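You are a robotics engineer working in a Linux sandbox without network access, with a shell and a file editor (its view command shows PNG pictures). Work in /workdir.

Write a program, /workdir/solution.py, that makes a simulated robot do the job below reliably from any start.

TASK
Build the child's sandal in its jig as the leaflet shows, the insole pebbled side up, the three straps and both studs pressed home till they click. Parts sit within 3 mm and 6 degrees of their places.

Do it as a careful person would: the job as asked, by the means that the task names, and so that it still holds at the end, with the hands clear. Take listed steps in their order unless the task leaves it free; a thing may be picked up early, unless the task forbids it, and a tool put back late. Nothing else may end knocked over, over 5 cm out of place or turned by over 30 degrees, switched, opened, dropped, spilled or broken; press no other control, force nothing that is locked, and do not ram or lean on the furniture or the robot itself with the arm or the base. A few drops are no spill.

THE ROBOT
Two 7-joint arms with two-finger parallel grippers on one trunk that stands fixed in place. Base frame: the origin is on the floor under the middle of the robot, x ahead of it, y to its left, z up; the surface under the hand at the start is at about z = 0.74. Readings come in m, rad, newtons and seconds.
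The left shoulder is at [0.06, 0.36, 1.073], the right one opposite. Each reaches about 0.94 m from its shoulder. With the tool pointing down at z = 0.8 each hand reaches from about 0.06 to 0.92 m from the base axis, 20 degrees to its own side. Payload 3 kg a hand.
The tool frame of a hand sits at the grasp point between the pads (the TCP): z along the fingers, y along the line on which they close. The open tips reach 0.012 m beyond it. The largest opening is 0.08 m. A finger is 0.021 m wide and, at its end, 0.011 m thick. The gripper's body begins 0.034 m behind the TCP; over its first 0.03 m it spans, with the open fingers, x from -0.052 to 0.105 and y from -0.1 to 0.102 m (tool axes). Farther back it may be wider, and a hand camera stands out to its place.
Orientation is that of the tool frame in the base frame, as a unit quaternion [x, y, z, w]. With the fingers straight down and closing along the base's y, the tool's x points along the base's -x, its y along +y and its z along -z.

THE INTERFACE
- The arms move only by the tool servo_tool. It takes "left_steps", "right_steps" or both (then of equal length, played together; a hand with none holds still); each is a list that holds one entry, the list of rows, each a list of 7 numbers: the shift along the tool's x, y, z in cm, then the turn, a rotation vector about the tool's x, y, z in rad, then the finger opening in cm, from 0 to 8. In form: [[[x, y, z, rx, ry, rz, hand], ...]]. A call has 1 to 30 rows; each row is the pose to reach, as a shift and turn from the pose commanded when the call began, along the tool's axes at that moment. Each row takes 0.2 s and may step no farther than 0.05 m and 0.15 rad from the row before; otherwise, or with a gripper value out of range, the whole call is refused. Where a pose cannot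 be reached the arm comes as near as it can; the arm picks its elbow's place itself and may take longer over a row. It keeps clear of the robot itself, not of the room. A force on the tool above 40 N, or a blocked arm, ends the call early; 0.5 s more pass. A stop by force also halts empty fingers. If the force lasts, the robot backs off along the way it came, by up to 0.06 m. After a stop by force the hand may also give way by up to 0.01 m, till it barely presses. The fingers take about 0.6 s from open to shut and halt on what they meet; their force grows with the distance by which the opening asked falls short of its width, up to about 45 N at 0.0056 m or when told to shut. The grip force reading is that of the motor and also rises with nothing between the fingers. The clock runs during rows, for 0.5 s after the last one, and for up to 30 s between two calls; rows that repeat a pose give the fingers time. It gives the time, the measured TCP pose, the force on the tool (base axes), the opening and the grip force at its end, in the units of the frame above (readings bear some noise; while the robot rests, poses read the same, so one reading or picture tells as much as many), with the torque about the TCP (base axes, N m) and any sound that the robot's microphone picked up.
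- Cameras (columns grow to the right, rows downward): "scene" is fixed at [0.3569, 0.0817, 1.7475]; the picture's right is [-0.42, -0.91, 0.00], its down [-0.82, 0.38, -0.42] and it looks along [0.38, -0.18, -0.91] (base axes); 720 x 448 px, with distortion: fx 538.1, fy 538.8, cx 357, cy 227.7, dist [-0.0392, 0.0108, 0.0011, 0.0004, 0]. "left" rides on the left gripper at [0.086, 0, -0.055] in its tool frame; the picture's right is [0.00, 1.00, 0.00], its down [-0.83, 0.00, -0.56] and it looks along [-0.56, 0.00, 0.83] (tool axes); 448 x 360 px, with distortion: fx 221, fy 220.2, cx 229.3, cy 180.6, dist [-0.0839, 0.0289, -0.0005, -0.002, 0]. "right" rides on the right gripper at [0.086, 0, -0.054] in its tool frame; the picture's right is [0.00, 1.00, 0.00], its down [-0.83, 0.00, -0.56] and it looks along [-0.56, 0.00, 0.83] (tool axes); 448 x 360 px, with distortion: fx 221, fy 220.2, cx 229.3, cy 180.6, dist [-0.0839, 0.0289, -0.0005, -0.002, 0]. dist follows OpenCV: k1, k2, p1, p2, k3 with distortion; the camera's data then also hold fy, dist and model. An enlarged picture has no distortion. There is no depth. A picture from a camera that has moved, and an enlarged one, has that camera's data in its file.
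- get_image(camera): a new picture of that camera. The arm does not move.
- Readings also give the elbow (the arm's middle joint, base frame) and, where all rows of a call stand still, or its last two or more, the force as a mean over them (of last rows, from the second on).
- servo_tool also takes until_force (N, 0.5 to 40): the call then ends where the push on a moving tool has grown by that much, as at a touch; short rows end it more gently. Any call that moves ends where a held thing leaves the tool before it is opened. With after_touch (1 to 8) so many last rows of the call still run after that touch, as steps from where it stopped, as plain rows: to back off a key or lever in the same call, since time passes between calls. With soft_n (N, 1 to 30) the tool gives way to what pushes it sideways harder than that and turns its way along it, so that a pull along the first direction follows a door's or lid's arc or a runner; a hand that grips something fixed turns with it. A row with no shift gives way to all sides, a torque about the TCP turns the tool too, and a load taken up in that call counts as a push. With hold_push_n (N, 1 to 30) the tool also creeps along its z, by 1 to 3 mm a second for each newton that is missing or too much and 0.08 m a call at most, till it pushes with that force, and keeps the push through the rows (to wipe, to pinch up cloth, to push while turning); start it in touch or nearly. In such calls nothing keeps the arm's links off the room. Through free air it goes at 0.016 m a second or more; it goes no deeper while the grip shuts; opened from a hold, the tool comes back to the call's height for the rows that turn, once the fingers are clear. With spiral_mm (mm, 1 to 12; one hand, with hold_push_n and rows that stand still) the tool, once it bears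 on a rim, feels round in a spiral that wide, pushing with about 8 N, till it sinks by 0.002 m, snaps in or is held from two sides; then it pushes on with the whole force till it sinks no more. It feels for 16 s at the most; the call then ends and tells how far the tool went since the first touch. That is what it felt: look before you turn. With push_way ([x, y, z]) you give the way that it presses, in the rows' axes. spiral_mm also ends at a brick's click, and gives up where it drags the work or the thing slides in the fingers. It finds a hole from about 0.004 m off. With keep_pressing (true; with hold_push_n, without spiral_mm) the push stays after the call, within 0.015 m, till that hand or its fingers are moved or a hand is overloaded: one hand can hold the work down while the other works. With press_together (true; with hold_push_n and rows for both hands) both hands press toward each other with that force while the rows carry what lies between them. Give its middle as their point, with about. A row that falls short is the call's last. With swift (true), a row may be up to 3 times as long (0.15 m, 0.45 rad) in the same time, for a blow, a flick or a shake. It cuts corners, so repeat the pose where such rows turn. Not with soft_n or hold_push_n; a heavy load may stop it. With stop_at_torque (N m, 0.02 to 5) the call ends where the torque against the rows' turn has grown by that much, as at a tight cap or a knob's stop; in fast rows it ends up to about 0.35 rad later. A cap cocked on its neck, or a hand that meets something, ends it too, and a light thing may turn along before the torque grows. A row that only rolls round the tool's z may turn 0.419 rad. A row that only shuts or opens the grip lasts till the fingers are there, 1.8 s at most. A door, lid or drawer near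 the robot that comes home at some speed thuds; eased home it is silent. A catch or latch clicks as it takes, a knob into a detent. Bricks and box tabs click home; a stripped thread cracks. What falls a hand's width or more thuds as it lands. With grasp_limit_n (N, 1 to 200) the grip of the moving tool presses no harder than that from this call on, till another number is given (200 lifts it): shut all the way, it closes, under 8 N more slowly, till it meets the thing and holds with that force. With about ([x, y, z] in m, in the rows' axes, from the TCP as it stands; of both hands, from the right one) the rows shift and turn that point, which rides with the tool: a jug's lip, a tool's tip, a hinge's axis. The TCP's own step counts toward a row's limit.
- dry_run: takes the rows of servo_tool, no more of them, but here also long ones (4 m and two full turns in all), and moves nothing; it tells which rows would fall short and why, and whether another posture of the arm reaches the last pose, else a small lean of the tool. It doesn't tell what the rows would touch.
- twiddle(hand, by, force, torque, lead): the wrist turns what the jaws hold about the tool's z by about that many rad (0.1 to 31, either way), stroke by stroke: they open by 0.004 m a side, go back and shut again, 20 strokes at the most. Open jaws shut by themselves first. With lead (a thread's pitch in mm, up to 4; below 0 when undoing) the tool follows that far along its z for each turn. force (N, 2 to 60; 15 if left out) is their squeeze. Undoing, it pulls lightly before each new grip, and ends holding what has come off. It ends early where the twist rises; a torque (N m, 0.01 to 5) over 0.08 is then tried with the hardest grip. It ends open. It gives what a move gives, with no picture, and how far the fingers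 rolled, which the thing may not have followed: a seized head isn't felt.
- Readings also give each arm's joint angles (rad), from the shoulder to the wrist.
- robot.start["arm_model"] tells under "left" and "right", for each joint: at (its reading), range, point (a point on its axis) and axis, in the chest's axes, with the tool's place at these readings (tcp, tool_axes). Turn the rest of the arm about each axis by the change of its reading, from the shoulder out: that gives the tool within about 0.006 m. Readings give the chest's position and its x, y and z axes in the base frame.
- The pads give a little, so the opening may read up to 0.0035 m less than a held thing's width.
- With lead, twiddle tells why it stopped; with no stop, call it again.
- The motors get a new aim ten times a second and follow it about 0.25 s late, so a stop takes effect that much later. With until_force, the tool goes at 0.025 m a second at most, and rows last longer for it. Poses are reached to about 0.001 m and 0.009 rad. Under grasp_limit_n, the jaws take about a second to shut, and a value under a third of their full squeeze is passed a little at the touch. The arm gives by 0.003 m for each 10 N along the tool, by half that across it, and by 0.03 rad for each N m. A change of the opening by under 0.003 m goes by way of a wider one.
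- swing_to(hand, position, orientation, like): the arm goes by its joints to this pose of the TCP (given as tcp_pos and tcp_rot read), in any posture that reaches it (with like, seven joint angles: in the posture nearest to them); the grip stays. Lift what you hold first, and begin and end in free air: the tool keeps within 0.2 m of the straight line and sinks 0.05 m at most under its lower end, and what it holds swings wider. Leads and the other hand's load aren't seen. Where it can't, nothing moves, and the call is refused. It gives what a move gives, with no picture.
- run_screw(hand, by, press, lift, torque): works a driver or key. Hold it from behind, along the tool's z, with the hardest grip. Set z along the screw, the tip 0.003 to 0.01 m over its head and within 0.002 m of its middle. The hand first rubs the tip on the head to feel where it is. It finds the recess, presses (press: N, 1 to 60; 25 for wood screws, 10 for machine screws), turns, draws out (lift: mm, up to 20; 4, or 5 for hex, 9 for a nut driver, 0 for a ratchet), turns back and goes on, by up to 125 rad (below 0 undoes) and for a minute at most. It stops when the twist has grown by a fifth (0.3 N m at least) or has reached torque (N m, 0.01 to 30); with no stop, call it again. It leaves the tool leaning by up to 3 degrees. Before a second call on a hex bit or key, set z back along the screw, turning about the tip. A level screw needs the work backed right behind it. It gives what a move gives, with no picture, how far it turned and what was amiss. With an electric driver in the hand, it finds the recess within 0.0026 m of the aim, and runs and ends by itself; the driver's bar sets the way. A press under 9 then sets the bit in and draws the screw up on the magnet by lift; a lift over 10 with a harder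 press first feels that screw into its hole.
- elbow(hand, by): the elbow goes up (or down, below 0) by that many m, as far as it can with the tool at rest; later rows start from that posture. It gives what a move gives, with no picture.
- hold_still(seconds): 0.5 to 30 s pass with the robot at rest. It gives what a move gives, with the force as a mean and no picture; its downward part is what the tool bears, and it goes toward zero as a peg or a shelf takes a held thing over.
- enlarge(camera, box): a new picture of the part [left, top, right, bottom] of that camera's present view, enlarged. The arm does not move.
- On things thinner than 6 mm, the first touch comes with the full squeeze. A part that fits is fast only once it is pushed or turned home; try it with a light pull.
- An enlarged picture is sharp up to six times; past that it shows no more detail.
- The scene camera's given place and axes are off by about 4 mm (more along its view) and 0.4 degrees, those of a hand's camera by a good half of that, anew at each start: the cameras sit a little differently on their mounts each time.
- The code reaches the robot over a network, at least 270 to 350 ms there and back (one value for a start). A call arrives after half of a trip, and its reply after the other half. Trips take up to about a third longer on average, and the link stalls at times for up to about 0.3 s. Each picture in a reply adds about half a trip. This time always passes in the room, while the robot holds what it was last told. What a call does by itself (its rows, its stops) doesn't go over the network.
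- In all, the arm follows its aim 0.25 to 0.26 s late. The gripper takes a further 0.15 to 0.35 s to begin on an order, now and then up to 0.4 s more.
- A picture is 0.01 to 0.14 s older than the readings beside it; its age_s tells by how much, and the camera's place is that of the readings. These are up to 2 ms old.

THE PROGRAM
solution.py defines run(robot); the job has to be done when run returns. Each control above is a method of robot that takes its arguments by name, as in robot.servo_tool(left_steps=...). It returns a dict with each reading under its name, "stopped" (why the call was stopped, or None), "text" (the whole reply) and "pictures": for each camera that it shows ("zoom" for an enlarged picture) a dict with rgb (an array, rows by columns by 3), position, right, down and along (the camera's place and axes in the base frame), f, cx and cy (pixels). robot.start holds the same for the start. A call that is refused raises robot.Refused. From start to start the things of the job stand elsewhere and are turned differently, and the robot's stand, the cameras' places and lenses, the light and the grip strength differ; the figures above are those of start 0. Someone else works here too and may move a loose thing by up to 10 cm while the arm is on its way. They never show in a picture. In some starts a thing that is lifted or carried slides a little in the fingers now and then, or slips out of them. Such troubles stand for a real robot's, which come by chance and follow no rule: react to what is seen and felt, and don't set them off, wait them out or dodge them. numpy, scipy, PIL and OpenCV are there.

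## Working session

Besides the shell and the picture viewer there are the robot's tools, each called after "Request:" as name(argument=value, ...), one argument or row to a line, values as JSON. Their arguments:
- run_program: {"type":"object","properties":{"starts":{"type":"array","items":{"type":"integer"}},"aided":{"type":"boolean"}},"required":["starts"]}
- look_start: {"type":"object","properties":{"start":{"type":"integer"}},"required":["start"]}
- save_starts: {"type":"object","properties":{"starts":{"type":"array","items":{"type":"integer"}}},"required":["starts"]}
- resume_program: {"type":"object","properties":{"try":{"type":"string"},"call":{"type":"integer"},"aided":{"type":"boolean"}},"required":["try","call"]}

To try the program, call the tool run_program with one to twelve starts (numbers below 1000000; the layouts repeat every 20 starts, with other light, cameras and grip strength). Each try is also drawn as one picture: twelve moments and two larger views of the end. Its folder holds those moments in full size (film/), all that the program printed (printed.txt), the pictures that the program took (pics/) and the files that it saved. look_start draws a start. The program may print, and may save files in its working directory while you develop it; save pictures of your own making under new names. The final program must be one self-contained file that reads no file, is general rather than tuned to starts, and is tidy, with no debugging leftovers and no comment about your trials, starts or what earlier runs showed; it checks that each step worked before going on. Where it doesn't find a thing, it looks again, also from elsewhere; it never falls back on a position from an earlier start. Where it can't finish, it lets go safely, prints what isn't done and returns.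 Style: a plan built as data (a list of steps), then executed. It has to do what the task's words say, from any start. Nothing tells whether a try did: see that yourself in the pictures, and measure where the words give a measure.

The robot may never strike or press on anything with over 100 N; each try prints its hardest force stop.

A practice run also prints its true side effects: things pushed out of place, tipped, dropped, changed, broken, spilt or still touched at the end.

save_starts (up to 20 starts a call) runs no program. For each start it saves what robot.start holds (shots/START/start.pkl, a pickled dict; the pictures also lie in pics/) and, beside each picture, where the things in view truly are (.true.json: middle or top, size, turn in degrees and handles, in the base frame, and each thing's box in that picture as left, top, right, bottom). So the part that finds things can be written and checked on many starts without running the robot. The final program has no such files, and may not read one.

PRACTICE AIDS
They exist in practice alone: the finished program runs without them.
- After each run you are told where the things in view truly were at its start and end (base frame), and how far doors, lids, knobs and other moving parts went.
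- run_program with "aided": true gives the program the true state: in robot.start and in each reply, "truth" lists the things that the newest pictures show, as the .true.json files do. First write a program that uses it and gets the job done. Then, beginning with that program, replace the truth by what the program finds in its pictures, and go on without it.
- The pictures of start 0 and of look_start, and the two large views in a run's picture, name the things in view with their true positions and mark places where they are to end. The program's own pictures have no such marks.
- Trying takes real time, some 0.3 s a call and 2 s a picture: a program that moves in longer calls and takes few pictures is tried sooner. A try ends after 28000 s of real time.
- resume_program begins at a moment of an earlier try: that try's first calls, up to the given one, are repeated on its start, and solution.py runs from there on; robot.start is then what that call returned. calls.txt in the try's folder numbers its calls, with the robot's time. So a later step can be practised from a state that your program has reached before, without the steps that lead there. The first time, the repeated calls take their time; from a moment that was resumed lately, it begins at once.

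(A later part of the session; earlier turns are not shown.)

```bash
cd /workdir && cat src/70_building.py
```

```text
# ---------------------------------------------------------------- building

@dataclass
class Seat:
    """How a part goes in. It meets the mouth `entry` above its place and is guided over the next
    `lead_in`. It may be let go `proud` above its place, or is pushed till it `clicks`."""
    entry: float
    lead_in: float = 0.0
    proud: float = 1.0
    clicks: bool = False


@dataclass
class Fitting:
    """A step that sets a part on a base; `place` is its pose there."""
    part: str
    base: str
    place: np.ndarray
    seat: Seat


@dataclass
class Check:
    """A step that makes sure that some parts are still in their places."""
    parts: tuple


@dataclass
class Load:
    """A part in the fingers: its pose in the tool frame, the grasp, and where it was taken from."""
    name: str
    held: np.ndarray
    grasp: Grasp
    source: np.ndarray

    @property
    def kind(self):
        return KINDS[self.name]


SQUEEZE, BLOCKED, SEATING, CLICKING = 40, 4.5, 9.0, 30.0
GIVE_ALONG, GIVE_ACROSS = 0.3, 0.15
ATTEMPTS = 12
UNTURNED, TURNED = (3, 3, 3, 0.005, 0.005, 0.005), (3, 3, 3, 3, 3, 3)
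OTHER_RESTS = {"heel strap": turn(Y, -45), "shank": turn(X, 90),
               **dict.fromkeys(("ring", "core", "pink stud", "yellow stud"), turn(Y, 90))}
PRESS_POINTS = {
    "sole": [(-70, 0, BED), (70, -3, BED)],
    "cushion": [(0, 0, INSERT)], "shank": [(-14, 0, INSERT), (14, 0, INSERT)],
    "ring": [(0, 0, INSERT)], "core": [(0, 0, INSERT)],
    "insole": [(-60, 0, 7.2), (0, 3, 7.2), (60, -2, 7.2)],
    "toe strap": [(0, 0, POST_FOOT["toe strap"] + 7)],
    "instep strap": [(0, 0, POST_FOOT["instep strap"] + 7)],
    "heel strap": [(0, 31, 36.4), (0, -31, 36.4)],
    "pink stud": [(0, 0, 13)], "yellow stud": [(0, 0, 13)],
}


class Builder:
    """Carries out steps, checking each."""

    def __init__(self, robot):
        self.bench = Bench(robot)
        self.done, self.clicks = {}, dict.fromkeys(PARTS, 0)

    def goal(self, step):
        return self.bench.places[step.base] @ step.place

    # ------------------------------------------------------------ taking and letting go

    def pick(self, name, carry):
        bench, hand, kind = self.bench, carry.hand, KINDS[name]
        at, width = bench.places[name], carry.grasp.width
        target = at @ carry.grasp.tool
        across = (target @ turn(X, -carry.grasp.skew))[:3, 1]
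        upward = unit(Z - across[2] * across)
        bench.travel(hand, target)
        hand.set_fingers(width + 2 * carry.gap)
        view = hand.look(bench.centre(name), kind.mesh.radius + 14)
        fit = refine(kind, at, [view], bench.shapes(name), SLIDING)
        distance, turned = mismatch(kind, fit.pose, at)
        if fit.grades[0] is not None and (fit.grade < LIKELY or distance > 1.8 or turned > 4):
            raise Trouble(f"the {name} has moved")
        bench.snags += [target, target @ turn(Z, 180)]
        near = way_out(kind, at, target, width + 2 * carry.gap, upward) @ target
        above = pose(upward * (hand.aim - near)[2, 3] / upward[2]) @ near
        if np.linalg.norm((above - hand.aim)[:3, 3]) > 2:
            hand.move(above)
        if hand.feel(near, 8, step=5) or hand.feel(target, 5, step=1.5):
            if np.linalg.norm((hand.tool - target)[:3, 3]) > 2.5:
                raise Trouble(f"the fingers met something by the {name}")
            hand.move(shift(z=0.4) @ hand.aim)
        hand.set_fingers(0, grasp_limit_n=SQUEEZE)
        if not carry.grasp.holds(hand.opening):
            hand.set_fingers(width + 2 * carry.gap)
            raise Trouble(f"the fingers did not close on the {name}")
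        del bench.snags[-2:]
        hand.load = Load(name, inv(hand.tool) @ bench.places.pop(name), carry.grasp, at)
        hand.move(shift(z=15) @ hand.aim, step=4)

    def check_load(self, hand):
        """Measures how the part sits in the fingers. One camera tells little about depth, so of
        the poses along its line of sight this takes the one nearest to a slide straight down."""
        load, kind = hand.load, hand.load.kind
        if not load.grasp.holds(hand.opening):
            raise Trouble(f"the {load.name} slipped out of the fingers")
        view = hand.look(apply(hand.tool @ load.held, kind.mesh.centre), kind.mesh.radius + 14)
        at = view.tool @ load.held
        fit = best_of(*(refine(kind, shift(z=-slide) @ at, [view], (), UNTURNED, FINE)
                        for slide in (0, 3.5, 7)))
        turned = refine(kind, fit.pose, [view], (), TURNED, COARSE[1:] if fit.grade < SURE else FINE)
        self.note("hold", fit.grade, turned.grade, mismatch(kind, turned.pose, at)[1])
        fit = turned if turned.grade > fit.grade + 0.05 else fit
        if fit.grade < LIKELY:
            raise Trouble(f"the {load.name} is not as it should be in the fingers")
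        grip = apply(load.grasp.tool, 8 * Z)
        moved, ray = apply(fit.pose, grip) - apply(at, grip), unit(apply(at, grip) - view.eye)
        weights = ray * (2, 2, 0.15)
        depth = -(weights @ moved) / (weights @ ray + (kind.mesh.radius / 70) ** 2)
        load.held = inv(view.tool) @ pose(depth * ray) @ fit.pose
        load.held[1, 3] -= apply(load.held, grip)[1]

    def view_load(self, hand):
        """Measures the load with both cameras, while the hands are near each other."""
        load, kind, at = hand.load, hand.load.kind, hand.tool @ hand.load.held
        views = [each.look(apply(at, kind.mesh.centre), kind.mesh.radius + 14) for each in self.bench.hands]
        fit = refine(kind, at, views, [(view.fingers, view.tool) for view in views], (5, 5, 5, 8, 8, 8))
        self.note("both", fit.grades, mismatch(kind, fit.pose, at))
        if fit.grade < LIKELY:
            raise Trouble(f"the {load.name} is not as it should be in the fingers")
        load.held = inv(hand.tool) @ fit.pose
        return fit.pose

    def hand_over(self, carry):
        """Passes the load to the other hand. Gives that hand's carry."""
        bench, giver, taker, grasp = self.bench, carry.hand, carry.onward.hand, carry.onward.grasp
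        load = giver.load
        bench.travel(giver, carry.goal @ inv(load.held))
        bench.active = [giver, taker]
        bench.glide(taker, giver.tool @ load.held @ grasp.tool @ STANDOFF)
        taker.set_fingers(grasp.width + 3 * PICK_GAP)
        at = self.view_load(giver)
        taker.move(at @ grasp.tool @ shift(z=-30))
        taken = not taker.feel(at @ grasp.tool, 4, step=2)
        if taken:
            taker.set_fingers(0, grasp_limit_n=SQUEEZE)
            taken = grasp.holds(taker.opening)
        if taken:
            rests = np.array(self.resting_poses(load.name) + [load.source])
            rest = rests[Access([taker], bench.relief(), [grasp], rests, PICK_GAP, DROP).cost.argmin()]
            giver.load, taker.load = None, Load(load.name, inv(taker.tool) @ at, grasp, rest)
        free = giver if taken else taker
        free.set_fingers(free.opening + 3 * PICK_GAP)
        free.move(free.aim @ shift(z=-30), step=5)
        free.move(free.aim @ shift(z=30) @ STANDOFF)
        if not taken:
            raise Trouble(f"the {taker.side} hand did not get hold of the {load.name}")
        self.view_load(taker)
        return carry.onward

    def aim_load(self, hand, goal, proud):
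        """The tool's pose that puts the load at its goal, and how far above that it must let go."""
        load = hand.load
        access = Access([hand], self.bench.relief(), [Grasp(inv(load.held), load.grasp.width)],
                        goal @ load.kind.twins(), -1.5, proud + 3)
        cost = access.cost.ravel()
        if access.clear[0, 0] and np.linalg.norm(rotvec(access.tools[0, 0] @ inv(hand.aim))) < 0.2:
            cost[0] = -10 if access.lift[0, 0] < proud + 1.5 else 10
        if not np.isfinite(cost.min()):
            raise Trouble(f"the {load.name} has slid too far in the fingers")
        return access.tools[cost.argmin(), 0], access.lift[cost.argmin(), 0]

    def bring(self, hand, goal, seat):
        """Carries the load to just above the mouth of its place. Gives what aim_load gives."""
        self.bench.travel(hand, goal @ inv(hand.load.held))
        self.check_load(hand)
        tool, lift = self.aim_load(hand, goal, seat.proud)
        if np.linalg.norm(rotvec(tool @ inv(hand.aim))) > 0.06:
            self.bench.travel(hand, tool)
        if hand.feel(shift(z=max(seat.entry, lift) + 7) @ tool, 8, step=5):
            self.bench.snags.append(tool)
            raise Trouble(f"the {hand.load.name} met something on its way down")
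        self.check_load(hand)
        return self.aim_load(hand, tool @ hand.load.held, seat.proud)

    def release(self, hand, at, rise=0.5):
        """Takes the push off the load, opens just wide enough and rises."""
        give = hand.force * (GIVE_ACROSS, GIVE_ACROSS, GIVE_ALONG) * (hand.force[2] > 2)
        hand.move(pose(give + rise * Z) @ hand.aim, step=2)
        load, hand.load = hand.load, None
        self.bench.places[load.name] = at
        hand.set_fingers(hand.opening + 5.2)
        clear = way_out(load.kind, hand.aim @ load.held, hand.aim, load.grasp.width + 2) @ hand.aim
        hand.move(clear, shift(z=8) @ clear, step=4)

    def set_down(self, hand, tool):
        """Lowers the load till it stands on something, and leaves it there."""
        if not hand.feel(shift(z=4) @ tool, 6, step=3):
            hand.feel(shift(z=-2) @ tool, 3.5)
        self.release(hand, hand.tool @ hand.load.held)

    def put_aside(self, carry):
        hand, tool = carry.hand, carry.goal @ carry.grasp.tool
        if carry.grasp.slack:
            self.bench.travel(hand, tool)
        else:
            tool, lift = self.bring(hand, carry.goal, Seat(0, proud=DROP))
            tool = shift(z=lift) @ tool
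        self.set_down(hand, tool)

    def make_safe(self):
        """Puts back what a hand still holds, or notes where a part was lost."""
        bench = self.bench
        for hand in bench.hands:
            for _ in range(3):
                load = hand.load
                if load and hand.opening < max(load.grasp.width - 8, 0.8):
                    height = hand.tool[2, 3] - (load.source @ load.grasp.tool)[2, 3]
                    bench.places[load.name], hand.load = shift(z=-height) @ hand.tool @ load.held, None
                elif load:
                    try:
                        bench.travel(hand, load.source @ load.grasp.tool)
                        self.set_down(hand, load.source @ load.grasp.tool)
                    except Trouble as trouble:
                        print(f"While putting the {load.name} back, {trouble}.")

    def recover(self, step):
        """After a trouble: empties the hands and measures the other loose parts again."""
        self.make_safe()
        for name in PARTS:
            if name not in (step.part, *self.done):
                try:
                    self.bench.examine(name)
                except Trouble as trouble:
                    print(f"For now, {trouble}.")

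    def follow_jig(self):
        """Tells whether the jig has shifted, and if so moves all that is built along with it."""
        places, name = self.bench.places, "sole" if "sole" in self.done else "jig"
        before = places[name]
        self.bench.measure(name)
        at, places[name] = places[name], before
        twist = np.r_[(at - before)[:2, 3], 0, rotvec(at @ inv(before)) * Z]
        if np.linalg.norm(twist * (1, 1, 0, 0, 0, 70)) < 1.3:
            return False
        for part in ("jig", *self.done):
            places[part] = nudge(places[part], twist, before[:3, 3])
        return True

    # ------------------------------------------------------------ setting parts in

    def way_in(self, hand, seat):
        """The direction in which a blocked part has to move: with the push of a lead-in, or else
        away from the side on which it bears."""
        force, torque, load = hand.force, hand.torque, hand.load
        if seat.lead_in:
            return unit(force * (1, 1, 0))
        at = hand.tool @ load.held
        lever = apply(at, load.kind.mesh.centre) - hand.tool[:3, 3]
        bearing = np.cross(Z, torque - np.cross(lever, force))
        sides = bearing @ at[:3, :3] / np.ptp(load.kind.mesh.points, axis=0)
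        return -unit(at[:3, :2] @ sides[:2] * (1, 1, 0))

    def find_mouth(self, hand, tool, seat, lift):
        """Feels for the way in, till the part is past the lead-in. Tells whether it got there."""
        aside, height = np.zeros(3), max(seat.entry, lift) + 1.5
        inside = max(seat.entry - seat.lead_in - 1.6, lift + 1.4)
        for _ in range(28):
            hand.move(pose(aside + height * Z) @ tool, step=1.5)
            reached = (hand.tool - tool)[2, 3]
            self.note("mouth", height, reached, aside[:2], (hand.tool - tool)[:2, 3], hand.force, hand.torque)
            if reached < inside:
                return True
            if hand.force[2] > BLOCKED * (2 if seat.lead_in else 1):
                aside, height = 0.8 * aside + 0.65 * self.way_in(hand, seat), reached + 0.7
            else:
                aside, height = aside + 0.6 * GIVE_ACROSS * hand.force * (1, 1, 0), max(height - 2.2, lift)
        return False

    def push(self, hand, name, seat, depth):
        """Presses down by that depth and a little more, giving way to the sides. Stops at a firm
        push; for a part that has yet to click, at a hard one."""
        bottom = hand.tool[2, 3] - depth - (2 if seat.clicks else 0.6)
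        for _ in range(14):
            limit = CLICKING if seat.clicks and not self.clicks[name] else SEATING
            if hand.tool[2, 3] < bottom or hand.force[2] > limit:
                break
            down = min(2.5, hand.tool[2, 3] - bottom + 0.5, 0.5 + GIVE_ALONG * (limit - hand.force[2]))
            heard = hand.clicks
            hand.move(pose(0.6 * GIVE_ACROSS * hand.force * (1, 1, 0) - down * Z) @ hand.aim, step=0.8)
            self.clicks[name] += hand.clicks - heard
            self.note("push", hand.tool[2, 3] - bottom, hand.force, hand.torque, self.clicks[name])

    def insert(self, step, carry):
        hand, seat = carry.hand, step.seat
        tool, lift = self.bring(hand, carry.goal, seat)
        heard = hand.clicks
        inside = self.find_mouth(hand, tool, seat, lift)
        self.clicks[step.part] = hand.clicks - heard
        if seat.clicks and not inside:
            raise Trouble(f"the {step.part} found no way in")
        if inside and lift > 1 and not seat.clicks:
            hand.feel(shift(z=lift - 0.8) @ tool, 3)
        elif inside:
            self.push(hand, step.part, seat, (hand.tool - tool)[2, 3] - lift)
        self.release(hand, tool @ hand.load.held, 1.0 if lift > 1 else 0.5)

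    def press(self, step):
        """Coaxes a part that is nearly in place: shut fingers draw it over and press it down."""
        bench, name, kind = self.bench, step.part, KINDS[step.part]
        at, goal = bench.places[name], self.goal(step)
        if kind.flips and at[2, 2] < 0:
            at = at @ kind.twins()[-1]
        points = np.array(PRESS_POINTS[name])
        point = points[np.argmax(apply(at, points)[:, 2] - apply(goal, points)[:, 2])]
        taps = pinches((0, 0, 0), [turn(Z, azimuth) for azimuth in range(0, 360, 45)], 0, {0: 0})
        access = Access(bench.hands, bench.relief(name), taps, pose(apply(at, point))[None], 0, 1.5)
        if not np.isfinite(access.best.min()):
            raise Trouble(f"no finger can get at the {name}")
        number, tap = np.unravel_index(access.best.argmin(), access.best.shape)
        hand, tool = bench.hands[number], access.tools[0, tap]
        bench.travel(hand, tool)
        hand.set_fingers(0)
        if hand.feel(shift(z=10) @ tool, 6, step=5):
            raise Trouble(f"the fingers met something above the {name}")
        hand.feel(shift(z=-3) @ tool, 3.5)
        astray = apply(goal, kind.mesh.centre) - apply(at, kind.mesh.centre)
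        if not step.seat.clicks:
            hand.move(shift(z=-1) @ hand.aim, pose(astray * (1.2, 1.2, 0) - 1.5 * Z) @ hand.aim, step=0.8)
        self.push(hand, name, step.seat, 3 + abs(astray[2]))
        hand.move(shift(z=25) @ hand.aim, step=4)

    # ------------------------------------------------------------ steps

    def free_spots(self, name):
        """Free, flat patches of the bench, some for each hand, where a part can be left for a
        while. The long parts have room only where they lay at first."""
        bench, kind = self.bench, KINDS[name]
        if name in LONG_PARTS:
            return [bench.first_seen[name]]
        relief, room = bench.relief(name), int(kind.mesh.radius) + 18
        highest = relief.grown(room)
        lowest = cv2.erode(relief.maps[0], np.ones((2 * room - 24,) * 2, np.uint8))
        jig, spots = bench.places["jig"], []
        grid = np.stack(np.meshgrid(np.arange(room - 190, 121, 10), np.arange(-440, 441, 10), [0]), -1)
        grid = apply(jig, grid.reshape(-1, 3))
        cells = tuple((grid[:, :2] - Relief.CORNER).astype(int).T)
        grid[:, 2] = highest[cells]
        free = (highest[cells] - lowest[cells] < 1.5) & (grid[:, 2] < TABLE + BOARD + 2)
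        crowding = relief.grown(room + 45)[cells] - grid[:, 2]
        ease = np.hypot(grid[:, 0] - 540, (np.abs(grid[:, 1]) - 200) / 2) + 2 * crowding
        for spot in grid[free][np.argsort(ease[free])]:
            beside = [other for other in spots if other[1] * spot[1] > 0]
            if len(beside) < 2 and all(np.linalg.norm(spot - other) > 130 for other in beside):
                spots.append(spot)
        return spots

    def resting_poses(self, name):
        kind, relief, spots = KINDS[name], self.bench.relief(name), self.free_spots(name)
        swing = 360 // kind.turns if kind.turns and name not in LONG_PARTS else 45
        others = rest_at(kind, relief, spots, OTHER_RESTS[name]) if name in OTHER_RESTS else []
        return rest_at(kind, relief, spots, np.eye(4), swing) + others

    def plan(self, step):
        """The part to move next and its carry. If no hand can take the step's part to its place,
        that is a loose part that is in the way, or the part itself, out into the open."""
        bench, name = self.bench, step.part
        middle = np.array([max(540, bench.centre("jig")[0] - 70), 0, TABLE])

        def carry_without(*others):
            return plan_carry(bench.hands, bench.relief(name, *others), name, bench.places[name],
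                              self.goal(step), step.seat.proud, lambda: self.resting_poses(name), middle)

        carry = carry_without()
        if carry:
            return name, carry
        ends = np.array([bench.centre(name), self.goal(step)[:3, 3]])
        gaps = {other: np.linalg.norm(bench.centre(other) - ends, axis=1).min()
                for other in PARTS if other in bench.places and other not in (name, *self.done)}
        near = [other for other in sorted(gaps, key=gaps.get)[:3] if gaps[other] < 200]
        for part in [*filter(carry_without, near), name, *near]:
            if part != name:
                bench.examine(part)
            spots = [spot for spot in self.free_spots(part)
                     if part == name or np.linalg.norm(spot - ends, axis=1).min() > 130]
            carry = plan_removal(bench.hands, bench.relief(part), part, bench.places[part], spots)
            if carry:
                return part, carry
        raise Trouble(f"no hand can take the {name} to its place")

    def offset(self, step):
        """Measures a part and its base. Gives how far the part is from its place. As it cannot
        sink into its base, a little of that is put down to the measurement."""
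        bench, kind = self.bench, KINDS[step.part]
        bench.examine(step.part)
        if mismatch(kind, bench.places[step.part], self.goal(step))[0] < 12 and step.base != "jig":
            fit = refine(KINDS[step.base], bench.places[step.base], bench.views[step.part],
                         bench.shapes(step.base), (1, 1, 0.01, 0.005, 0.005, 0.1), FINE[1:])
            if fit.grade > LIKELY:
                bench.places[step.base] = fit.pose
        at, goal = bench.places[step.part], self.goal(step)
        sunk = np.clip((apply(goal, kind.mesh.centre) - apply(at, kind.mesh.centre))[2], 0, 3)
        return mismatch(kind, shift(z=sunk) @ at, goal)

    def settle(self, step):
        """Notes a part as done: level and at its height, but where it was measured to the sides."""
        at, goal, kind = self.bench.places[step.part], self.goal(step), KINDS[step.part]
        twins = goal @ kind.twins()
        twin = twins[np.linalg.norm(rotvec(at @ inv(twins)), axis=1).argmin()]
        aside = (apply(at, kind.mesh.centre) - apply(goal, kind.mesh.centre)) * (1, 1, 0)
        spin = rotvec(at @ inv(twin)) * Z * bool(kind.turns)
        self.bench.places[step.part] = nudge(goal, np.r_[aside, spin], apply(goal, kind.mesh.centre))
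        self.done[step.part] = step

    def fit(self, step, covered=False):
        """Works on a part till it is measured in its place. One that has clicked or is covered by
        others is only pressed, as lifting it would lift the sandal."""
        presses = 0
        for attempt in range(ATTEMPTS):
            try:
                distance, turned = self.offset(step)
                fast = self.clicks[step.part] or not step.seat.clicks or presses > 1
                if distance < min(2 + presses / 5, 2.5) and turned < 4 and fast:
                    self.settle(step)
                    return
                if attempt and self.follow_jig():
                    continue
                stuck = covered or self.clicks[step.part]
                if distance < step.seat.entry + 1.5 and turned < 30 and (presses < 2 or stuck):
                    presses += 1
                    self.press(step)
                    continue
                name, carry = self.plan(step)
                self.pick(name, carry)
                presses = self.clicks[step.part] = 0
                if carry.onward:
                    carry = self.hand_over(carry)
                if carry.final:
                    self.insert(step, carry)
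                else:
                    self.put_aside(carry)
            except Trouble as trouble:
                print(f"{step.part}: {trouble}; looking again.")
                self.recover(step)
        raise Trouble(f"the {step.part} would not go in")

    def check(self, step):
        bench = self.bench
        self.follow_jig()
        views = bench.look_twice(bench.centre("sole") + 10 * Z, 115, distance=230)
        for name in step.parts:
            kind, at, others = KINDS[name], bench.places[name], bench.shapes(name)
            fit = fit_at_rest(kind, at, views, others, FINE)
            self.note("check", name, fit.grades, mismatch(kind, fit.pose, at))
            distance, turned = mismatch(kind, fit.pose, self.goal(self.done[name]))
            if fit.grade < LIKELY or distance > 2.2 or turned > 5:
                self.fit(self.done.pop(name), covered=name in LONG_PARTS)

    def note(self, *what):
        pass
```

```bash
cd /workdir && cat src/30_vision.py; cat dev/hooks.py dev/x_side.py dev/x_drop.py
```

```text
# ---------------------------------------------------------------- pictures

# Colours as segments in (log red/green, log blue/green), balanced on the grey of the fingers.
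COLOURS = {
    "grey": ((-0.03, 0.0), (0.03, -0.08)), "mat": ((-0.12, -0.09), (-0.26, -0.17)),
    "wood": ((0.12, -0.19), (0.34, -0.52)), "yellow": ((0.06, -0.55), (0.2, -1.6)),
    "blue": ((-0.17, 0.16), (-0.5, 0.42)), "purple": ((0.16, 0.3), (0.5, 0.75)),
    "green": ((-0.32, -0.36), (-0.7, -0.8)), "orange": ((0.36, -0.38), (0.8, -0.95)),
    "teal": ((-0.28, 0.03), (-1.2, 0.1)), "pink": ((0.22, 0.1), (0.65, 0.2)),
    "red": ((0.6, -0.1), (1.3, -0.3)), "beige": ((0.04, -0.2), (0.08, -0.3)),
    "dusk": ((0.08, -0.04), (0.16, -0.08)),
}


def colour_gaps(logs):
    """How far each pixel, given as the logarithms of its channels, is from each of the colours."""
    hue, gaps = (logs[..., ::2] - logs[..., 1:2]).astype(np.float32), []
    for a, b in np.array(list(COLOURS.values()), np.float32):
        t = np.clip((hue - a) @ (b - a) / np.sum((b - a) ** 2), 0, 1)
        gaps.append(cv2.magnitude(*cv2.split(hue - a - t[..., None] * (b - a))))
    return np.array(gaps)


def camera_pose(picture):
    axes = np.array([picture["right"], picture["down"], picture["along"]]).T
    return pose(1000 * np.array(picture["position"]), Rotation.from_matrix(axes).as_matrix())


class Camera:
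    """A hand camera: its lens, its stated mount, the measured error of that, and its white."""

    def __init__(self, picture, tool, opening):
        self.f, self.middle = picture["f"], np.array([picture["cx"], picture["cy"]])
        self.size = np.array(picture["rgb"].shape[1::-1])
        self.mounts, self.error = [], np.eye(4)
        view = View(self, picture, tool, opening)
        spots = [(10, side * (opening / 2 + 18 + d), -15 - 1.5 * d)
                 for side in (1, -1) for d in np.linspace(-2, 2, 9)]
        self.white = np.median(sample(view.rgb, view.project(apply(tool, spots))), 0) + 8.0

    def balance(self, views, points):
        """Takes the white from points on the jig's plate, a steadier grey than the fingers'."""
        seen = [sample(view.rgb, view.project(points))[view.unhidden(points, ())] for view in views]
        self.white = (np.median(np.vstack(seen), 0) + 8.0) * (0.86, 0.84, 0.85)

    @property
    def stated_mount(self):
        mean = np.mean(self.mounts, 0)
        return pose(mean[:3, 3], Rotation.from_matrix(mean[:3, :3]).as_matrix())


def sample(image, pixels):
    pixels = np.asarray(pixels, np.float32)
    flat = pixels.reshape(-1, pixels.shape[-2], 2)
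    values = cv2.remap(image, flat[..., 0], flat[..., 1], cv2.INTER_LINEAR,
                       borderMode=cv2.BORDER_REPLICATE)
    return values.reshape(pixels.shape[:-1] + image.shape[2:])


class View:
    """One picture without distortion, and where it was taken from."""

    def __init__(self, camera, picture, tool, opening):
        self.camera, self.stated = camera, camera_pose(picture)
        camera.mounts.append(inv(tool) @ self.stated)
        self.tool = self.stated @ inv(camera.stated_mount)
        self.f, self.middle = picture["f"], np.array([picture["cx"], picture["cy"]])
        self.rgb, self.fingers, self.masks = picture["rgb"], finger_mesh(opening), {}
        self.size = np.array(self.rgb.shape[1::-1])
        if picture.get("dist") is not None:
            lens, ideal = (np.array([[self.f, 0, self.middle[0]], [0, fy, self.middle[1]], Z])
                           for fy in (picture["fy"], self.f))
            self.rgb = cv2.undistort(self.rgb, lens, np.array(picture["dist"], float), None, ideal)
        self.lab = cv2.cvtColor(self.rgb.astype(np.float32) / 255, cv2.COLOR_RGB2Lab)

    @property
    def pose(self):
        return self.stated @ self.camera.error

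    @property
    def eye(self):
        return self.pose[:3, 3]

    def project(self, points):
        local = apply(inv(self.pose), points)
        return local[..., :2] / np.maximum(local[..., 2:], 1) * self.f + self.middle

    def inside(self, pixels, margin=0.0):
        return ((pixels >= margin) & (pixels <= self.size - 1 - margin)).all(-1)

    def beside(self, things):
        """The part of the picture that is clear of these (mesh, pose) things."""
        free = np.ones(self.rgb.shape[:2], np.uint8)
        for mesh, at in things:
            corners = apply(at, mesh.points)
            ahead = apply(inv(self.pose), corners)[:, 2] > 20
            pixels = np.rint(self.project(corners)).astype(np.int32)
            for face in pixels[mesh.faces[ahead[mesh.faces].all(1)]]:
                cv2.fillConvexPoly(free, face, 0)
        return cv2.erode(free, np.ones((5, 5), np.uint8)) > 0

    def mask(self, colour, lenient=False):
        """Where the picture has this colour; for "open", where the fingers leave it free."""
        if not self.masks:
            smooth = cv2.GaussianBlur(self.rgb, (3, 3), 0.6)
            logs, clipped = np.log((smooth + 8.0) / self.camera.white), smooth > 245
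            gaps = colour_gaps(logs)
            nearest, light = gaps.argmin(0), logs.mean(-1)
            found = {name: nearest == k for k, name in enumerate(COLOURS)}
            found["blue"] |= clipped[..., 2] & (logs[..., 0] < logs[..., 1] - 0.1)
            found["black"] = (found["grey"] | found["dusk"]) & (light < -0.25)
            found["paper"] = (found["grey"] | found["beige"]) & (light > 0.3)
            found["grey"] = found["grey"] & (light > -0.9)
            found["steel"] = found["grey"] | found["paper"] | found["dusk"] & (light > 0.3)
            found["shine"] = light > 0.15
            found["open"] = self.beside([(self.fingers, self.tool)])
            gaps = np.minimum(gaps, colour_gaps(logs + 0.2 * clipped))
            close = {name: gap < 0.14 for name, gap in zip(COLOURS, gaps)}
            close["black"], close["steel"] = close["grey"] & (light < 0), close["grey"] & (light > -0.9)
            self.masks = {name: (mask, mask | close.get(name, False)) for name, mask in found.items()}
        return self.masks[colour][lenient].astype(np.float32)

    def unhidden(self, points, others):
        """Which points are in the picture and not behind the fingers or the (mesh, pose) others."""
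        seen = self.inside(self.project(points), 3)
        for mesh, at in [(self.fingers, self.tool), *others]:
            back = inv(at)
            seen[seen] = ~mesh.hides(apply(back, self.eye), apply(back, points[seen]), 2.2)
        return seen


# ---------------------------------------------------------------- fitting shapes to pictures

@dataclass
class Edges:
    """Points of a shape's edges, each with the line in one picture that it should lie on."""
    view: View
    points: np.ndarray
    targets: np.ndarray
    normals: np.ndarray
    found: np.ndarray
    outline: np.ndarray
    share: float

    def misfit(self, at):
        """Distances from the lines, and their slopes for moves of the point and the camera."""
        view, world = self.view, apply(at, self.points)
        local = apply(inv(view.pose), world)
        error = np.sum((view.project(world) - self.targets) * self.normals, 1)
        slope = np.c_[self.normals, -np.sum(self.normals * local[:, :2], 1) / local[:, 2]]
        return (error * local[:, 2] / view.f, world, slope @ view.pose[:3, :3].T,
                -np.c_[slope, np.cross(local, slope)])


def pixel_size(view, point):
    return apply(inv(view.pose), point)[2] / view.f


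def match_edges(view, kind, at, reach, others):
    """Looks across each visible edge of the shape, as far as reach, for an edge in the picture."""
    mesh = kind.mesh
    pixel = pixel_size(view, apply(at, mesh.centre))
    points, along, outward = mesh.contours(apply(inv(at), view.eye), max(mesh.radius / 45, pixel))
    wanted = outward.any(1) | (pixel < 1) | kind.flat
    keep = wanted.copy()
    keep[keep] = view.unhidden(apply(at, points[keep]), others)
    if pixel <= 0 or keep.sum() < 8:
        return None
    points, along, outward = points[keep], along[keep], outward[keep]
    pixels, ahead, out = (view.project(apply(at, points + 0.1 * d)) for d in (0, along, outward))
    tangent = unit(ahead - pixels)
    normal = np.c_[tangent[:, 1], -tangent[:, 0]]
    normal *= np.where(np.sum((out - pixels) * normal, 1) < 0, -1, 1)[:, None]

    span = np.clip(reach / pixel, 1.5, 60)
    steps = np.arange(-span - 4, span + 4.1, 0.5)
    line = pixels[:, None] + normal[:, None] * steps[:, None]
    side = tangent[:, None] * min(1.5, 0.5 / pixel)
    profile = sum(sample(view.lab, line + k * side) for k in (-1, 0, 1)) / 3
    slope = 2 * np.linalg.norm(ndimage.gaussian_filter1d(profile, 1.4, 1, order=1), axis=2)
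    leaves = -8 * ndimage.gaussian_filter1d(sample(view.mask(kind.colour), line), 3, 1, order=1)
    peak = (slope > np.roll(slope, 1, 1)) & (slope >= np.roll(slope, -1, 1))
    peak &= (np.abs(steps) <= span) & view.inside(line, 2) & (slope > 1.3)
    score = peak * np.minimum(slope, 8) * np.exp(-(steps / span) ** 2)
    score = score * (0.2 + np.clip(leaves, 0, 1) * outward.any(1)[:, None])
    best, rows = np.maximum(score.argmax(1), 1), np.arange(len(score))
    a, b, c = (slope[rows, best + k] for k in (-1, 0, 1))
    offset = steps[best] + np.clip(0.25 * (a - c) / np.minimum(a - 2 * b + c, -1e-6), -0.5, 0.5)
    return Edges(view, points, pixels + normal * offset[:, None], normal, score.max(1) > 0,
                 outward.any(1), keep.sum() / wanted.sum())


@dataclass
class Fit:
    """A pose, and how well each picture bears it out (0 to 1, None where it is not seen)."""
    pose: np.ndarray
    grades: list

    @property
    def grade(self):
        grades = [g for g in self.grades if g is not None]
        if len(grades) < min(2, len(self.grades)):
            return sum(grades) / 3
        return (np.mean(grades) + min(grades)) / 2

    @property
    def level(self):
        return abs(self.pose[2, 2]) > 0.9999

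    @property
    def merit(self):
        """The grade, with a bonus for lying level and right side up."""
        return self.grade + 0.04 * self.level + 0.02 * self.pose[2, 2]


LOOSE, LEVEL = (20, 20, 20, 30, 30, 30), (20, 20, 10, 0.005, 0.005, 20)
SLIDING = (20, 20, 0.002, 0.005, 0.005, 20)
COARSE, FINE = (8, 5, 3, 2, 1.2, 0.8, 0.6), (3, 2, 1.2, 0.8, 0.6)
MOUNT_DOUBT = np.array([2.5, 2.5, 2.5, 0.004, 0.004, 0.004])


def refine(kind, start, views, others=(), doubt=LOOSE, reaches=COARSE, camera=None):
    """Fits a pose to the edges in the views. `doubt` is how far off the start may be along and
    about the base axes. With a camera, the error of its mount is fitted as well."""
    at, centre = start, kind.mesh.centre
    stiffness = np.r_[doubt[:3], np.radians(doubt[3:]), MOUNT_DOUBT] ** -2.0
    for reach in reaches:
        matches = [match_edges(view, kind, at, reach, others) for view in views]
        for _ in range(3):
            about = apply(at, centre)
            strayed = np.r_[about - apply(start, centre), rotvec(at @ inv(start)), np.zeros(6)]
            if camera:
                strayed[6:] = np.r_[camera.error[:3, 3], rotvec(camera.error)]
            normal, pull = np.diag(stiffness), stiffness * strayed
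            for edges in filter(None, matches):
                error, world, slope, lens = edges.misfit(at)
                pixel = pixel_size(edges.view, about)
                jacobian = np.c_[slope, np.cross(world - about, slope),
                                 lens * (edges.view.camera is camera)]
                weight = edges.found / (1 + (error / max(reach / 3, pixel / 2)) ** 2)
                weight *= 40 / max(len(error), 80) / (0.1 ** 2 + (pixel / 3) ** 2)
                normal += jacobian.T @ (jacobian * weight[:, None])
                pull += jacobian.T @ (weight * error)
            step = -np.linalg.solve(normal, pull)
            at = nudge(at, step[:6], about)
            if camera:
                camera.error = camera.error @ nudge(np.eye(4), step[6:], np.zeros(3))
    return Fit(at, [agreement(view, kind, at, others) for view in views])


def agreement(view, kind, at, others=()):
    """The share of the outline that lies on edges, times the share of the surface in colour.
    Level steel also has to shine, which tells the shank from its empty pocket."""
    edges = match_edges(view, kind, at, 1.5, others)
    cloud = kind.mesh.cloud[:500]
    cloud = apply(at, cloud[~kind.mesh.hides(apply(inv(at), view.eye), cloud)])
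    cloud = cloud[view.unhidden(cloud, others)]
    if edges is None or edges.outline.sum() < 12 or edges.share < 0.2 or len(cloud) < 10:
        return None
    tolerance = 0.35 + 0.6 * pixel_size(view, apply(at, kind.mesh.centre))
    on_edge = edges.found * np.exp(-(edges.misfit(at)[0] / tolerance) ** 2)
    coloured = sample(view.mask(kind.colour, True), view.project(cloud)).mean()
    if kind.colour == "steel" and abs(at[2, 2]) > 0.95:
        coloured = min(coloured, 3 * sample(view.mask("shine"), view.project(cloud)).mean())
    return float(np.average(on_edge, weights=edges.outline + 0.3) * min(1, coloured / 0.7)
                 * min(1, 0.4 + 1.5 * edges.share))


def attitudes(kind, tumbled):
    """Orientations to try: standing or lying as usual, or tumbled any way."""
    ups = [Z]
    if tumbled and not kind.flat:
        for tilt in range(15, 91 if kind.flips else 181, 15):
            count = max(1, round(18 * np.sin(np.radians(tilt))))
            ups += [apply(turn(Z, 360 * k / count) @ turn(X, tilt), Z) for k in range(count)]
    step = 15 if len(ups) > 1 else 5
    swing = kind.swing // kind.turns if kind.turns else 1
    spins = [turn(Z, a) for a in range(-swing, swing, step)]
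    return (np.array(spins)[:, None] @ np.array([aligned(up, Z) for up in ups])).reshape(-1, 4, 4)


def silhouette_search(kind, views, near, tumbled, count):
    """The poses near a point whose silhouettes best fill the thing's colour in all the views."""
    mesh, size = kind.mesh, 56
    cell = mesh.radius / 12
    turned = attitudes(kind, tumbled)
    clouds = apply(turned, mesh.cloud[:1200] - mesh.centre).astype(np.float32)
    grid = np.stack(np.meshgrid(np.arange(size), np.arange(size)), -1) - size / 2
    scores = []
    for view in views:
        distance, frame = np.linalg.norm(near - view.eye), aligned(Z, near - view.eye)[:3, :3]
        pixels = view.project(near + cell * grid @ frame[:, :2].T)
        blur = max(0.3, 0.4 * cell / abs(pixel_size(view, near)))
        mask = sample(cv2.GaussianBlur(view.mask(kind.colour), (0, 0), blur), pixels)
        known = sample(view.mask("open"), pixels) * view.inside(pixels)
        local = clouds @ frame.astype(np.float32)
        cells = np.rint(local[..., :2] / (cell * (1 + local[..., 2:] / distance))).astype(int)
        stamps = np.zeros((len(turned), size, size), np.uint8)
        stamps[np.arange(len(turned))[:, None], cells[..., 1] + size // 2,
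               cells[..., 0] + size // 2] = 1
        rings = cv2.dilate(stamps.reshape(-1, size), np.ones((5, 5), np.uint8))
        rings = rings.reshape(stamps.shape) - stamps
        kernels = sum(sign * k / k.sum((1, 2), np.float32, keepdims=True)
                      for sign, k in ((np.float32(1), stamps), (np.float32(-1), rings)))
        spectrum = fft.rfft2(fft.ifftshift(mask * known + 0.3 * (1 - known)).astype(np.float32))
        scores.append((fft.irfft2(np.conj(fft.rfft2(kernels)) * spectrum), frame, distance))

    across = cell * np.arange(-13, 14)
    hopeful = np.argsort(-sum(s.max((1, 2)) for s, _, _ in scores))[:150]
    ranked = []
    for k in hopeful:
        lowest = apply(turned[k], mesh.points - mesh.centre)[:, 2].min()
        heights = TABLE + np.array([0] if kind.flat else [0, 8, 17, 26, 34]) - lowest - near[2]
        moves = np.stack(np.meshgrid(across, across, heights), -1).reshape(-1, 3)
        total = 0
        for score, frame, distance in scores:
            local = moves @ frame
            total += sample(score[k], local[:, :2] / (cell * (1 + local[:, 2:] / distance))
                            + size / 2)
        best = np.argmax(total)
        ranked.append((total[best] / len(views),
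                       pose(near + moves[best]) @ turned[k] @ pose(-mesh.centre)))
    distinct = []
    for score, at in sorted(ranked, key=lambda item: -item[0]):
        if len(distinct) < count and all(mismatch(kind, at, b)[1] > 25 for _, b in distinct):
            distinct.append((score, at))
    return distinct


def mismatch(kind, a, b):
    """How far apart two poses of a thing are, in position and in angle, allowing for symmetry."""
    twins = b @ kind.twins(step=360)
    if kind.turns:
        turned = np.degrees(np.linalg.norm(rotvec(inv(a) @ twins), axis=1)).min()
    else:
        turned = angle(a[:3, 2], twins[:, :3, 2]).min()
    return np.linalg.norm(apply(a, kind.mesh.centre) - apply(b, kind.mesh.centre)), turned


def fit_at_rest(kind, start, views, others=(), reaches=COARSE):
    """Refines the pose of a thing on the bench. It counts as level unless a tilt fits better."""
    if kind.flat:
        return refine(kind, start, views, others, SLIDING, [3 * r for r in reaches[:3]] + [*FINE])
    fit = refine(kind, start, views, others, LOOSE, reaches)
    for at, steps in ((fit.pose, FINE), (start, reaches)):
        up = at[:3, 2] * (np.sign(at[2, 2]) if kind.flips else 1)
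        if angle(up, Z) < 35 and not fit.level:
            upright = nudge(at, np.r_[0, 0, 0, rotvec(aligned(up, Z))], apply(at, kind.mesh.centre))
            fit = best_of(fit, refine(kind, upright, views, others, LEVEL, steps))
    return fit


def best_of(*fits):
    return max(fits, key=lambda fit: fit.merit)


def recognise(kind, views, near, others=(), tumbled=False):
    """The best fit of a thing lying near a point, without a guess at how it is turned."""
    starts = silhouette_search(kind, views, near, tumbled, 5 if tumbled else 2)
    return best_of(*(fit_at_rest(kind, at, views, others) for _, at in starts))


def likely_spots(kind, views, covered, count=6):
    """Places where the views show a patch of a thing's colour and size, but for the parts of the
    pictures that are covered by the given (mesh, pose) things."""
    cell, mesh = 3.0, kind.mesh
    height, width = TABLE + 8 + (mesh.centre[2] - mesh.cloud[:, 2].min()), mesh.radius / cell
    grid = np.stack(np.meshgrid(np.arange(250, 1100, cell), np.arange(-750, 750, cell), [height],
                                indexing="ij"), -1)[:, :, 0]
    votes, voters = 0.0, 0.0
    for view in views:
        pixels = view.project(grid)
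        known = sample(view.mask("open"), pixels) * view.inside(pixels)
        coloured = known * sample(view.mask(kind.colour) * view.beside(covered), pixels)
        labels = ndimage.label(ndimage.binary_opening(coloured > 0.5))[0]
        too_large = np.bincount(labels.ravel()) > 8 * (width + 2) ** 2
        too_large[0] = False
        votes = votes + coloured * ~ndimage.binary_dilation(too_large[labels], iterations=2)
        voters = voters + known
    share = votes / (voters + 1)
    patch = ndimage.gaussian_filter(share, 0.45 * width) - ndimage.gaussian_filter(share, width)
    patch *= np.hypot(grid[..., 0], grid[..., 1] / 2) < 1030
    peaks = np.argwhere((patch == ndimage.maximum_filter(patch, int(1.5 * width))) & (patch > 0.01))
    return [grid[i, j] for i, j in peaks[np.argsort(-patch[tuple(peaks.T)])[:count]]]


# ================= development hooks (not part of the final program)
import pickle as _pk, time as _tm, traceback as _tb
_LOG=[None];_ST={'n':0,'clock':0,'truth':{}}
def _log(*a):
    if _LOG[0] is None: _LOG[0]=open('dev.txt','w')
    def f(x):
        if isinstance(x,np.ndarray): return np.array2string(x,precision=1,suppress_small=True,separator=',').replace(' ','')
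        return f'{x:.2f}' if isinstance(x,float) else str(x)
    print(f"[{_ST['n']} {_ST['clock']:.0f}s]",*map(f,a),file=_LOG[0],flush=True)
def _d(name,at):
    c=apply(at,KINDS[name].mesh.centre);return f'({c[0]:.1f},{c[1]:.1f},{c[2]:.1f}) y{np.degrees(np.arctan2(at[1,0],at[0,0])):.1f} t{angle(at[:3,2],Z):.1f}'
def _e(T): return np.r_[T[:3,3],np.degrees(rotvec(T))]
_KN={id(k):n for n,k in KINDS.items()}
def _pack(r):
    r=dict(r);r['pictures']={k:{**p,'rgb':cv2.imencode('.png',p['rgb'])[1]} for k,p in (r.get('pictures') or {}).items()};return r
class _Rec:
    def __init__(s,robot,save=True):
        _ST.setdefault('start',robot.start);s._r=robot;s.start=robot.start;s.Refused=robot.Refused;s._f=open('rec.pkl','wb') if save else None
        if save: _pk.dump(('start',{},_pack(robot.start)),s._f)
    def __getattr__(s,name):
        def call(**kw):
            _ST['n']+=1
            try: r=getattr(s._r,name)(**kw)
            except s.Refused as x:
                _log('REFUSED',name,str(x)[:300])
                if s._f: _pk.dump((name,kw,str(x)),s._f);s._f.flush()
                raise
            if s._f: _pk.dump((name,kw,_pack(r)),s._f);s._f.flush()
            _ST['clock']=r.get('clock',_ST['clock'])
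            if r['stopped'] and 'as much as was asked' not in r['stopped']: _log('STOP',r['stopped'][:200])
            for l in r['text'].split('\n'):
                if 'sound' in l.lower() or 'heard' in l.lower() or 'microphone' in l.lower(): _log('SOUND',l[:200])
            return r
        return call
def _wrap(owner,name,after=None,before=None):
    g=globals() if owner is None else None
    old=g[name] if g else getattr(owner,name)
    def new(*a,**k):
        if before: before(*a,**k)
        t=_tm.process_time();r=old(*a,**k)
        if after: after(r,_tm.process_time()-t,*a,**k)
        return r
    if g: g[name]=new
    else: setattr(owner,name,new)
_G=lambda f:[None if g is None else round(g,2) for g in f.grades]
_wrap(Bench,'sightings',lambda r,t,s,n,*a,**k:_log('sight',n,[(_d(n,f.pose),round(float(f.grade),2)) for f in r[:3]],t))
_wrap(Bench,'find_jig',lambda r,t,s:_log('jig',_d('jig',s.places['jig']),'leaflet',_d('leaflet',s.places['leaflet']),*[np.r_[h.camera.error[:3,3],1000*rotvec(h.camera.error)] for h in s.hands],t))
_wrap(Bench,'survey',lambda r,t,s:_log('boards',*[_d(n,s.places[n]) for n in BOARDS],t))
_wrap(Bench,'measure',lambda r,t,s,n,*a:_log('measure',n,r,_d(n,s.places[n]),[round(agreement(v,KINDS[n],s.places[n],s.shapes(n)) or -1,2) for v in s.views[n]],t))
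_MF=[]
def _meas(s,n,*a):
    if not _MF: _MF.append(open('meas.pkl','wb'))
    _pk.dump((_ST['n'],n,dict(s.places)),_MF[0]);_MF[0].flush()
_wrap(Bench,'measure',None,_meas)
_wrap(Builder,'plan',lambda r,t,s,st:_log('plan',r[0],r[1].hand.side,'final' if r[1].final else ('PASS ' if r[1].onward else 'stage ')+_d(r[0],r[1].goal)+f' gap{r[1].gap} slack{r[1].grasp.slack}',f'w{r[1].grasp.width} tilt {angle((s.bench.places[r[0]]@r[1].grasp.tool)[:3,2],-Z):.0f}/{angle((r[1].goal@r[1].grasp.tool)[:3,2],-Z):.0f}',t))
_wrap(Builder,'pick',lambda r,t,s,n,c:_log('picked',n,c.hand.opening))
def _pre(s,h,*a,**k): _ST['held']=h.load.held.copy()
_wrap(Builder,'check_load',lambda r,t,s,h:_log('load','shift',apply(h.load.held,h.load.kind.mesh.centre)-apply(_ST['held'],h.load.kind.mesh.centre),'rot',np.degrees(rotvec(h.load.held@inv(_ST['held']))),'open',h.opening),_pre)
_wrap(Builder,'offset',lambda r,t,s,st:_log('offset',st.part,np.array(r),apply(s.bench.places[st.part],KINDS[st.part].mesh.centre)-apply(s.goal(st),KINDS[st.part].mesh.centre),'base',_d(st.base,s.bench.places[st.base])) if r[0]<25 else None)
_wrap(Builder,'press',None,lambda s,st:_log('PRESS',st.part))
def _save(r,t,s,st):
    b=s.bench;_pk.dump(dict(places=b.places,done=list(s.done),errors=[h.camera.error for h in b.hands],aims=[(h.aim,h.asked) for h in b.hands],active=[h.side for h in b.active]),open(f"state{_ST['n']}.pkl",'wb'));_log('DONE',st.part)
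_wrap(Builder,'fit',_save)
_wrap(Hand,'feel',lambda r,t,s,w,f,*a,**k:_log('felt',f,'at',(s.tool-w)[:3,3],s.force) if r else None)
Builder.note=lambda s,*a:_log(*a)
_print=print
def print(*a,**k):
    if 'file' not in k:
        _log('PRINT',*a);_ST.setdefault('p',[]).append(a)
        if _ST['p'][-3:]==[a]*3 and ('nowhere' in a[0] or 'no hand' in a[0]): raise RuntimeError('dev abort')
    _print(*a,**k)
_run=run
def run(robot,save=True):
    t=_tm.time()
    try: _run(_Rec(robot,save))
    except Exception:
        _log(_tb.format_exc()[-900:])
    _log('END real',_tm.time()-t,'cpu',_tm.process_time())

def _topple(builder,step,rng):
    bench=builder.bench
    for _ in range(4):
        try:
            bench.examine(step.part);name,carry=builder.plan(step);builder.pick(name,carry)
            if name!=step.part: builder.put_aside(carry);continue
            hand=carry.hand;kind=KINDS[name];src=hand.load.source;goal=builder.goal(step)
            for k in range(200):
                t=rng.uniform(.1,.7);p=(1-t)*src[:3,3]+t*goal[:3,3]+rng.normal(size=3)*15;p[2]=800
                a=rng.choice([-1,1])*rng.uniform(40,60) if name!='heel strap' else rng.uniform(45,100)
                at=pose(p)@turn(Z,rng.uniform(0,360))@turn(Y,a)@pose(-kind.mesh.centre);tool=at@inv(hand.load.held)
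                if angle(tool[:3,2],-Z)<75 and np.isfinite(hand.arm.solve(bench.raised(hand,tool[None],bench.relief()))[1][0]): break
            bench.travel(hand,tool);hand.set_fingers(hand.opening+12);_log('TOPPLED',name,a,hand.tool[:3,3]);hand.move(hand.aim@shift(z=-30));hand.set_fingers(0)
            builder.recover(step);return
        except Trouble as t:
            _log('topple trouble',t);builder.recover(step)
def _run(robot):
    rng=np.random.default_rng(int(1e4*abs(robot.start['left_tcp_pos'][0]))+SEED)
    builder=Builder(robot);bench=builder.bench;bench.find_jig();bench.survey()
    builder.recover=lambda step:builder.make_safe()
    for step in PLAN:
        if isinstance(step,Fitting) and (step.part=='sole' or 'strap' in step.part):
            try:
                if step.part!='sole': _topple(builder,step,rng)
                builder.fit(step)
            except (Trouble,RuntimeError) as t:
                _log('GAVE UP',step.part,t);_ST['p']=[];builder.make_safe()
    for hand in bench.active: bench.glide(hand,hand.park)
    _print('done:',list(builder.done))
SEED=0

_rng=[None];_dropped=set();_swing=Hand.swing
def _dswing(s,target,posture):
    if s.load and s.load.name not in _dropped and np.linalg.norm((target-s.aim)[:2,3])>60:
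        _dropped.add(s.load.name);t=_rng[0].uniform(.15,.9)
        path=s.arm.forward(np.linspace(s.posture,posture,30))[0];path=between([s.aim,*path[3::3][:-1],target],1e9,1e9)
        path=between([s.aim,*path],38,8);k=max(1,int(t*len(path)));p=path[:k+2];rel=inv(s.aim)@p
        rows=np.c_[rel[:,:3,3]/10,rotvec(rel),np.where(np.arange(len(p))>=k-1,min(8,s.opening/10+.6),0)]
        if len(rows)<=30 and np.linalg.norm(rows[:,3:6],axis=1).max()<2.5:
            s.call('servo_tool',**{s.side+'_steps':[rows.tolist()]});s.aim=p[-1];s.set_fingers(0)
            _log('DROPPED',s.load.name,p[min(k,len(p)-1)][:3,3]);_swing(s,target,posture)
            raise Trouble('dev drop')
    return _swing(s,target,posture)
Hand.swing=_dswing
def _run(robot):
    _rng[0]=np.random.default_rng(int(1e4*abs(robot.start['left_tcp_pos'][0]))+SEED)
    builder=Builder(robot);bench=builder.bench;bench.find_jig();bench.survey()
    for step in PLAN:
        try:
            if isinstance(step,Fitting):
                if step.base in builder.done or step.base=='jig': builder.fit(step)
            else: builder.check(Check(tuple(p for p in step.parts if p in builder.done)))
        except (Trouble,RuntimeError) as t:
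            _log('GAVE UP',getattr(step,'part',''),t);_ST['p']=[];builder.make_safe()
    for hand in bench.active: bench.glide(hand,hand.park)
    _print('done:',list(builder.done))
SEED=0
```

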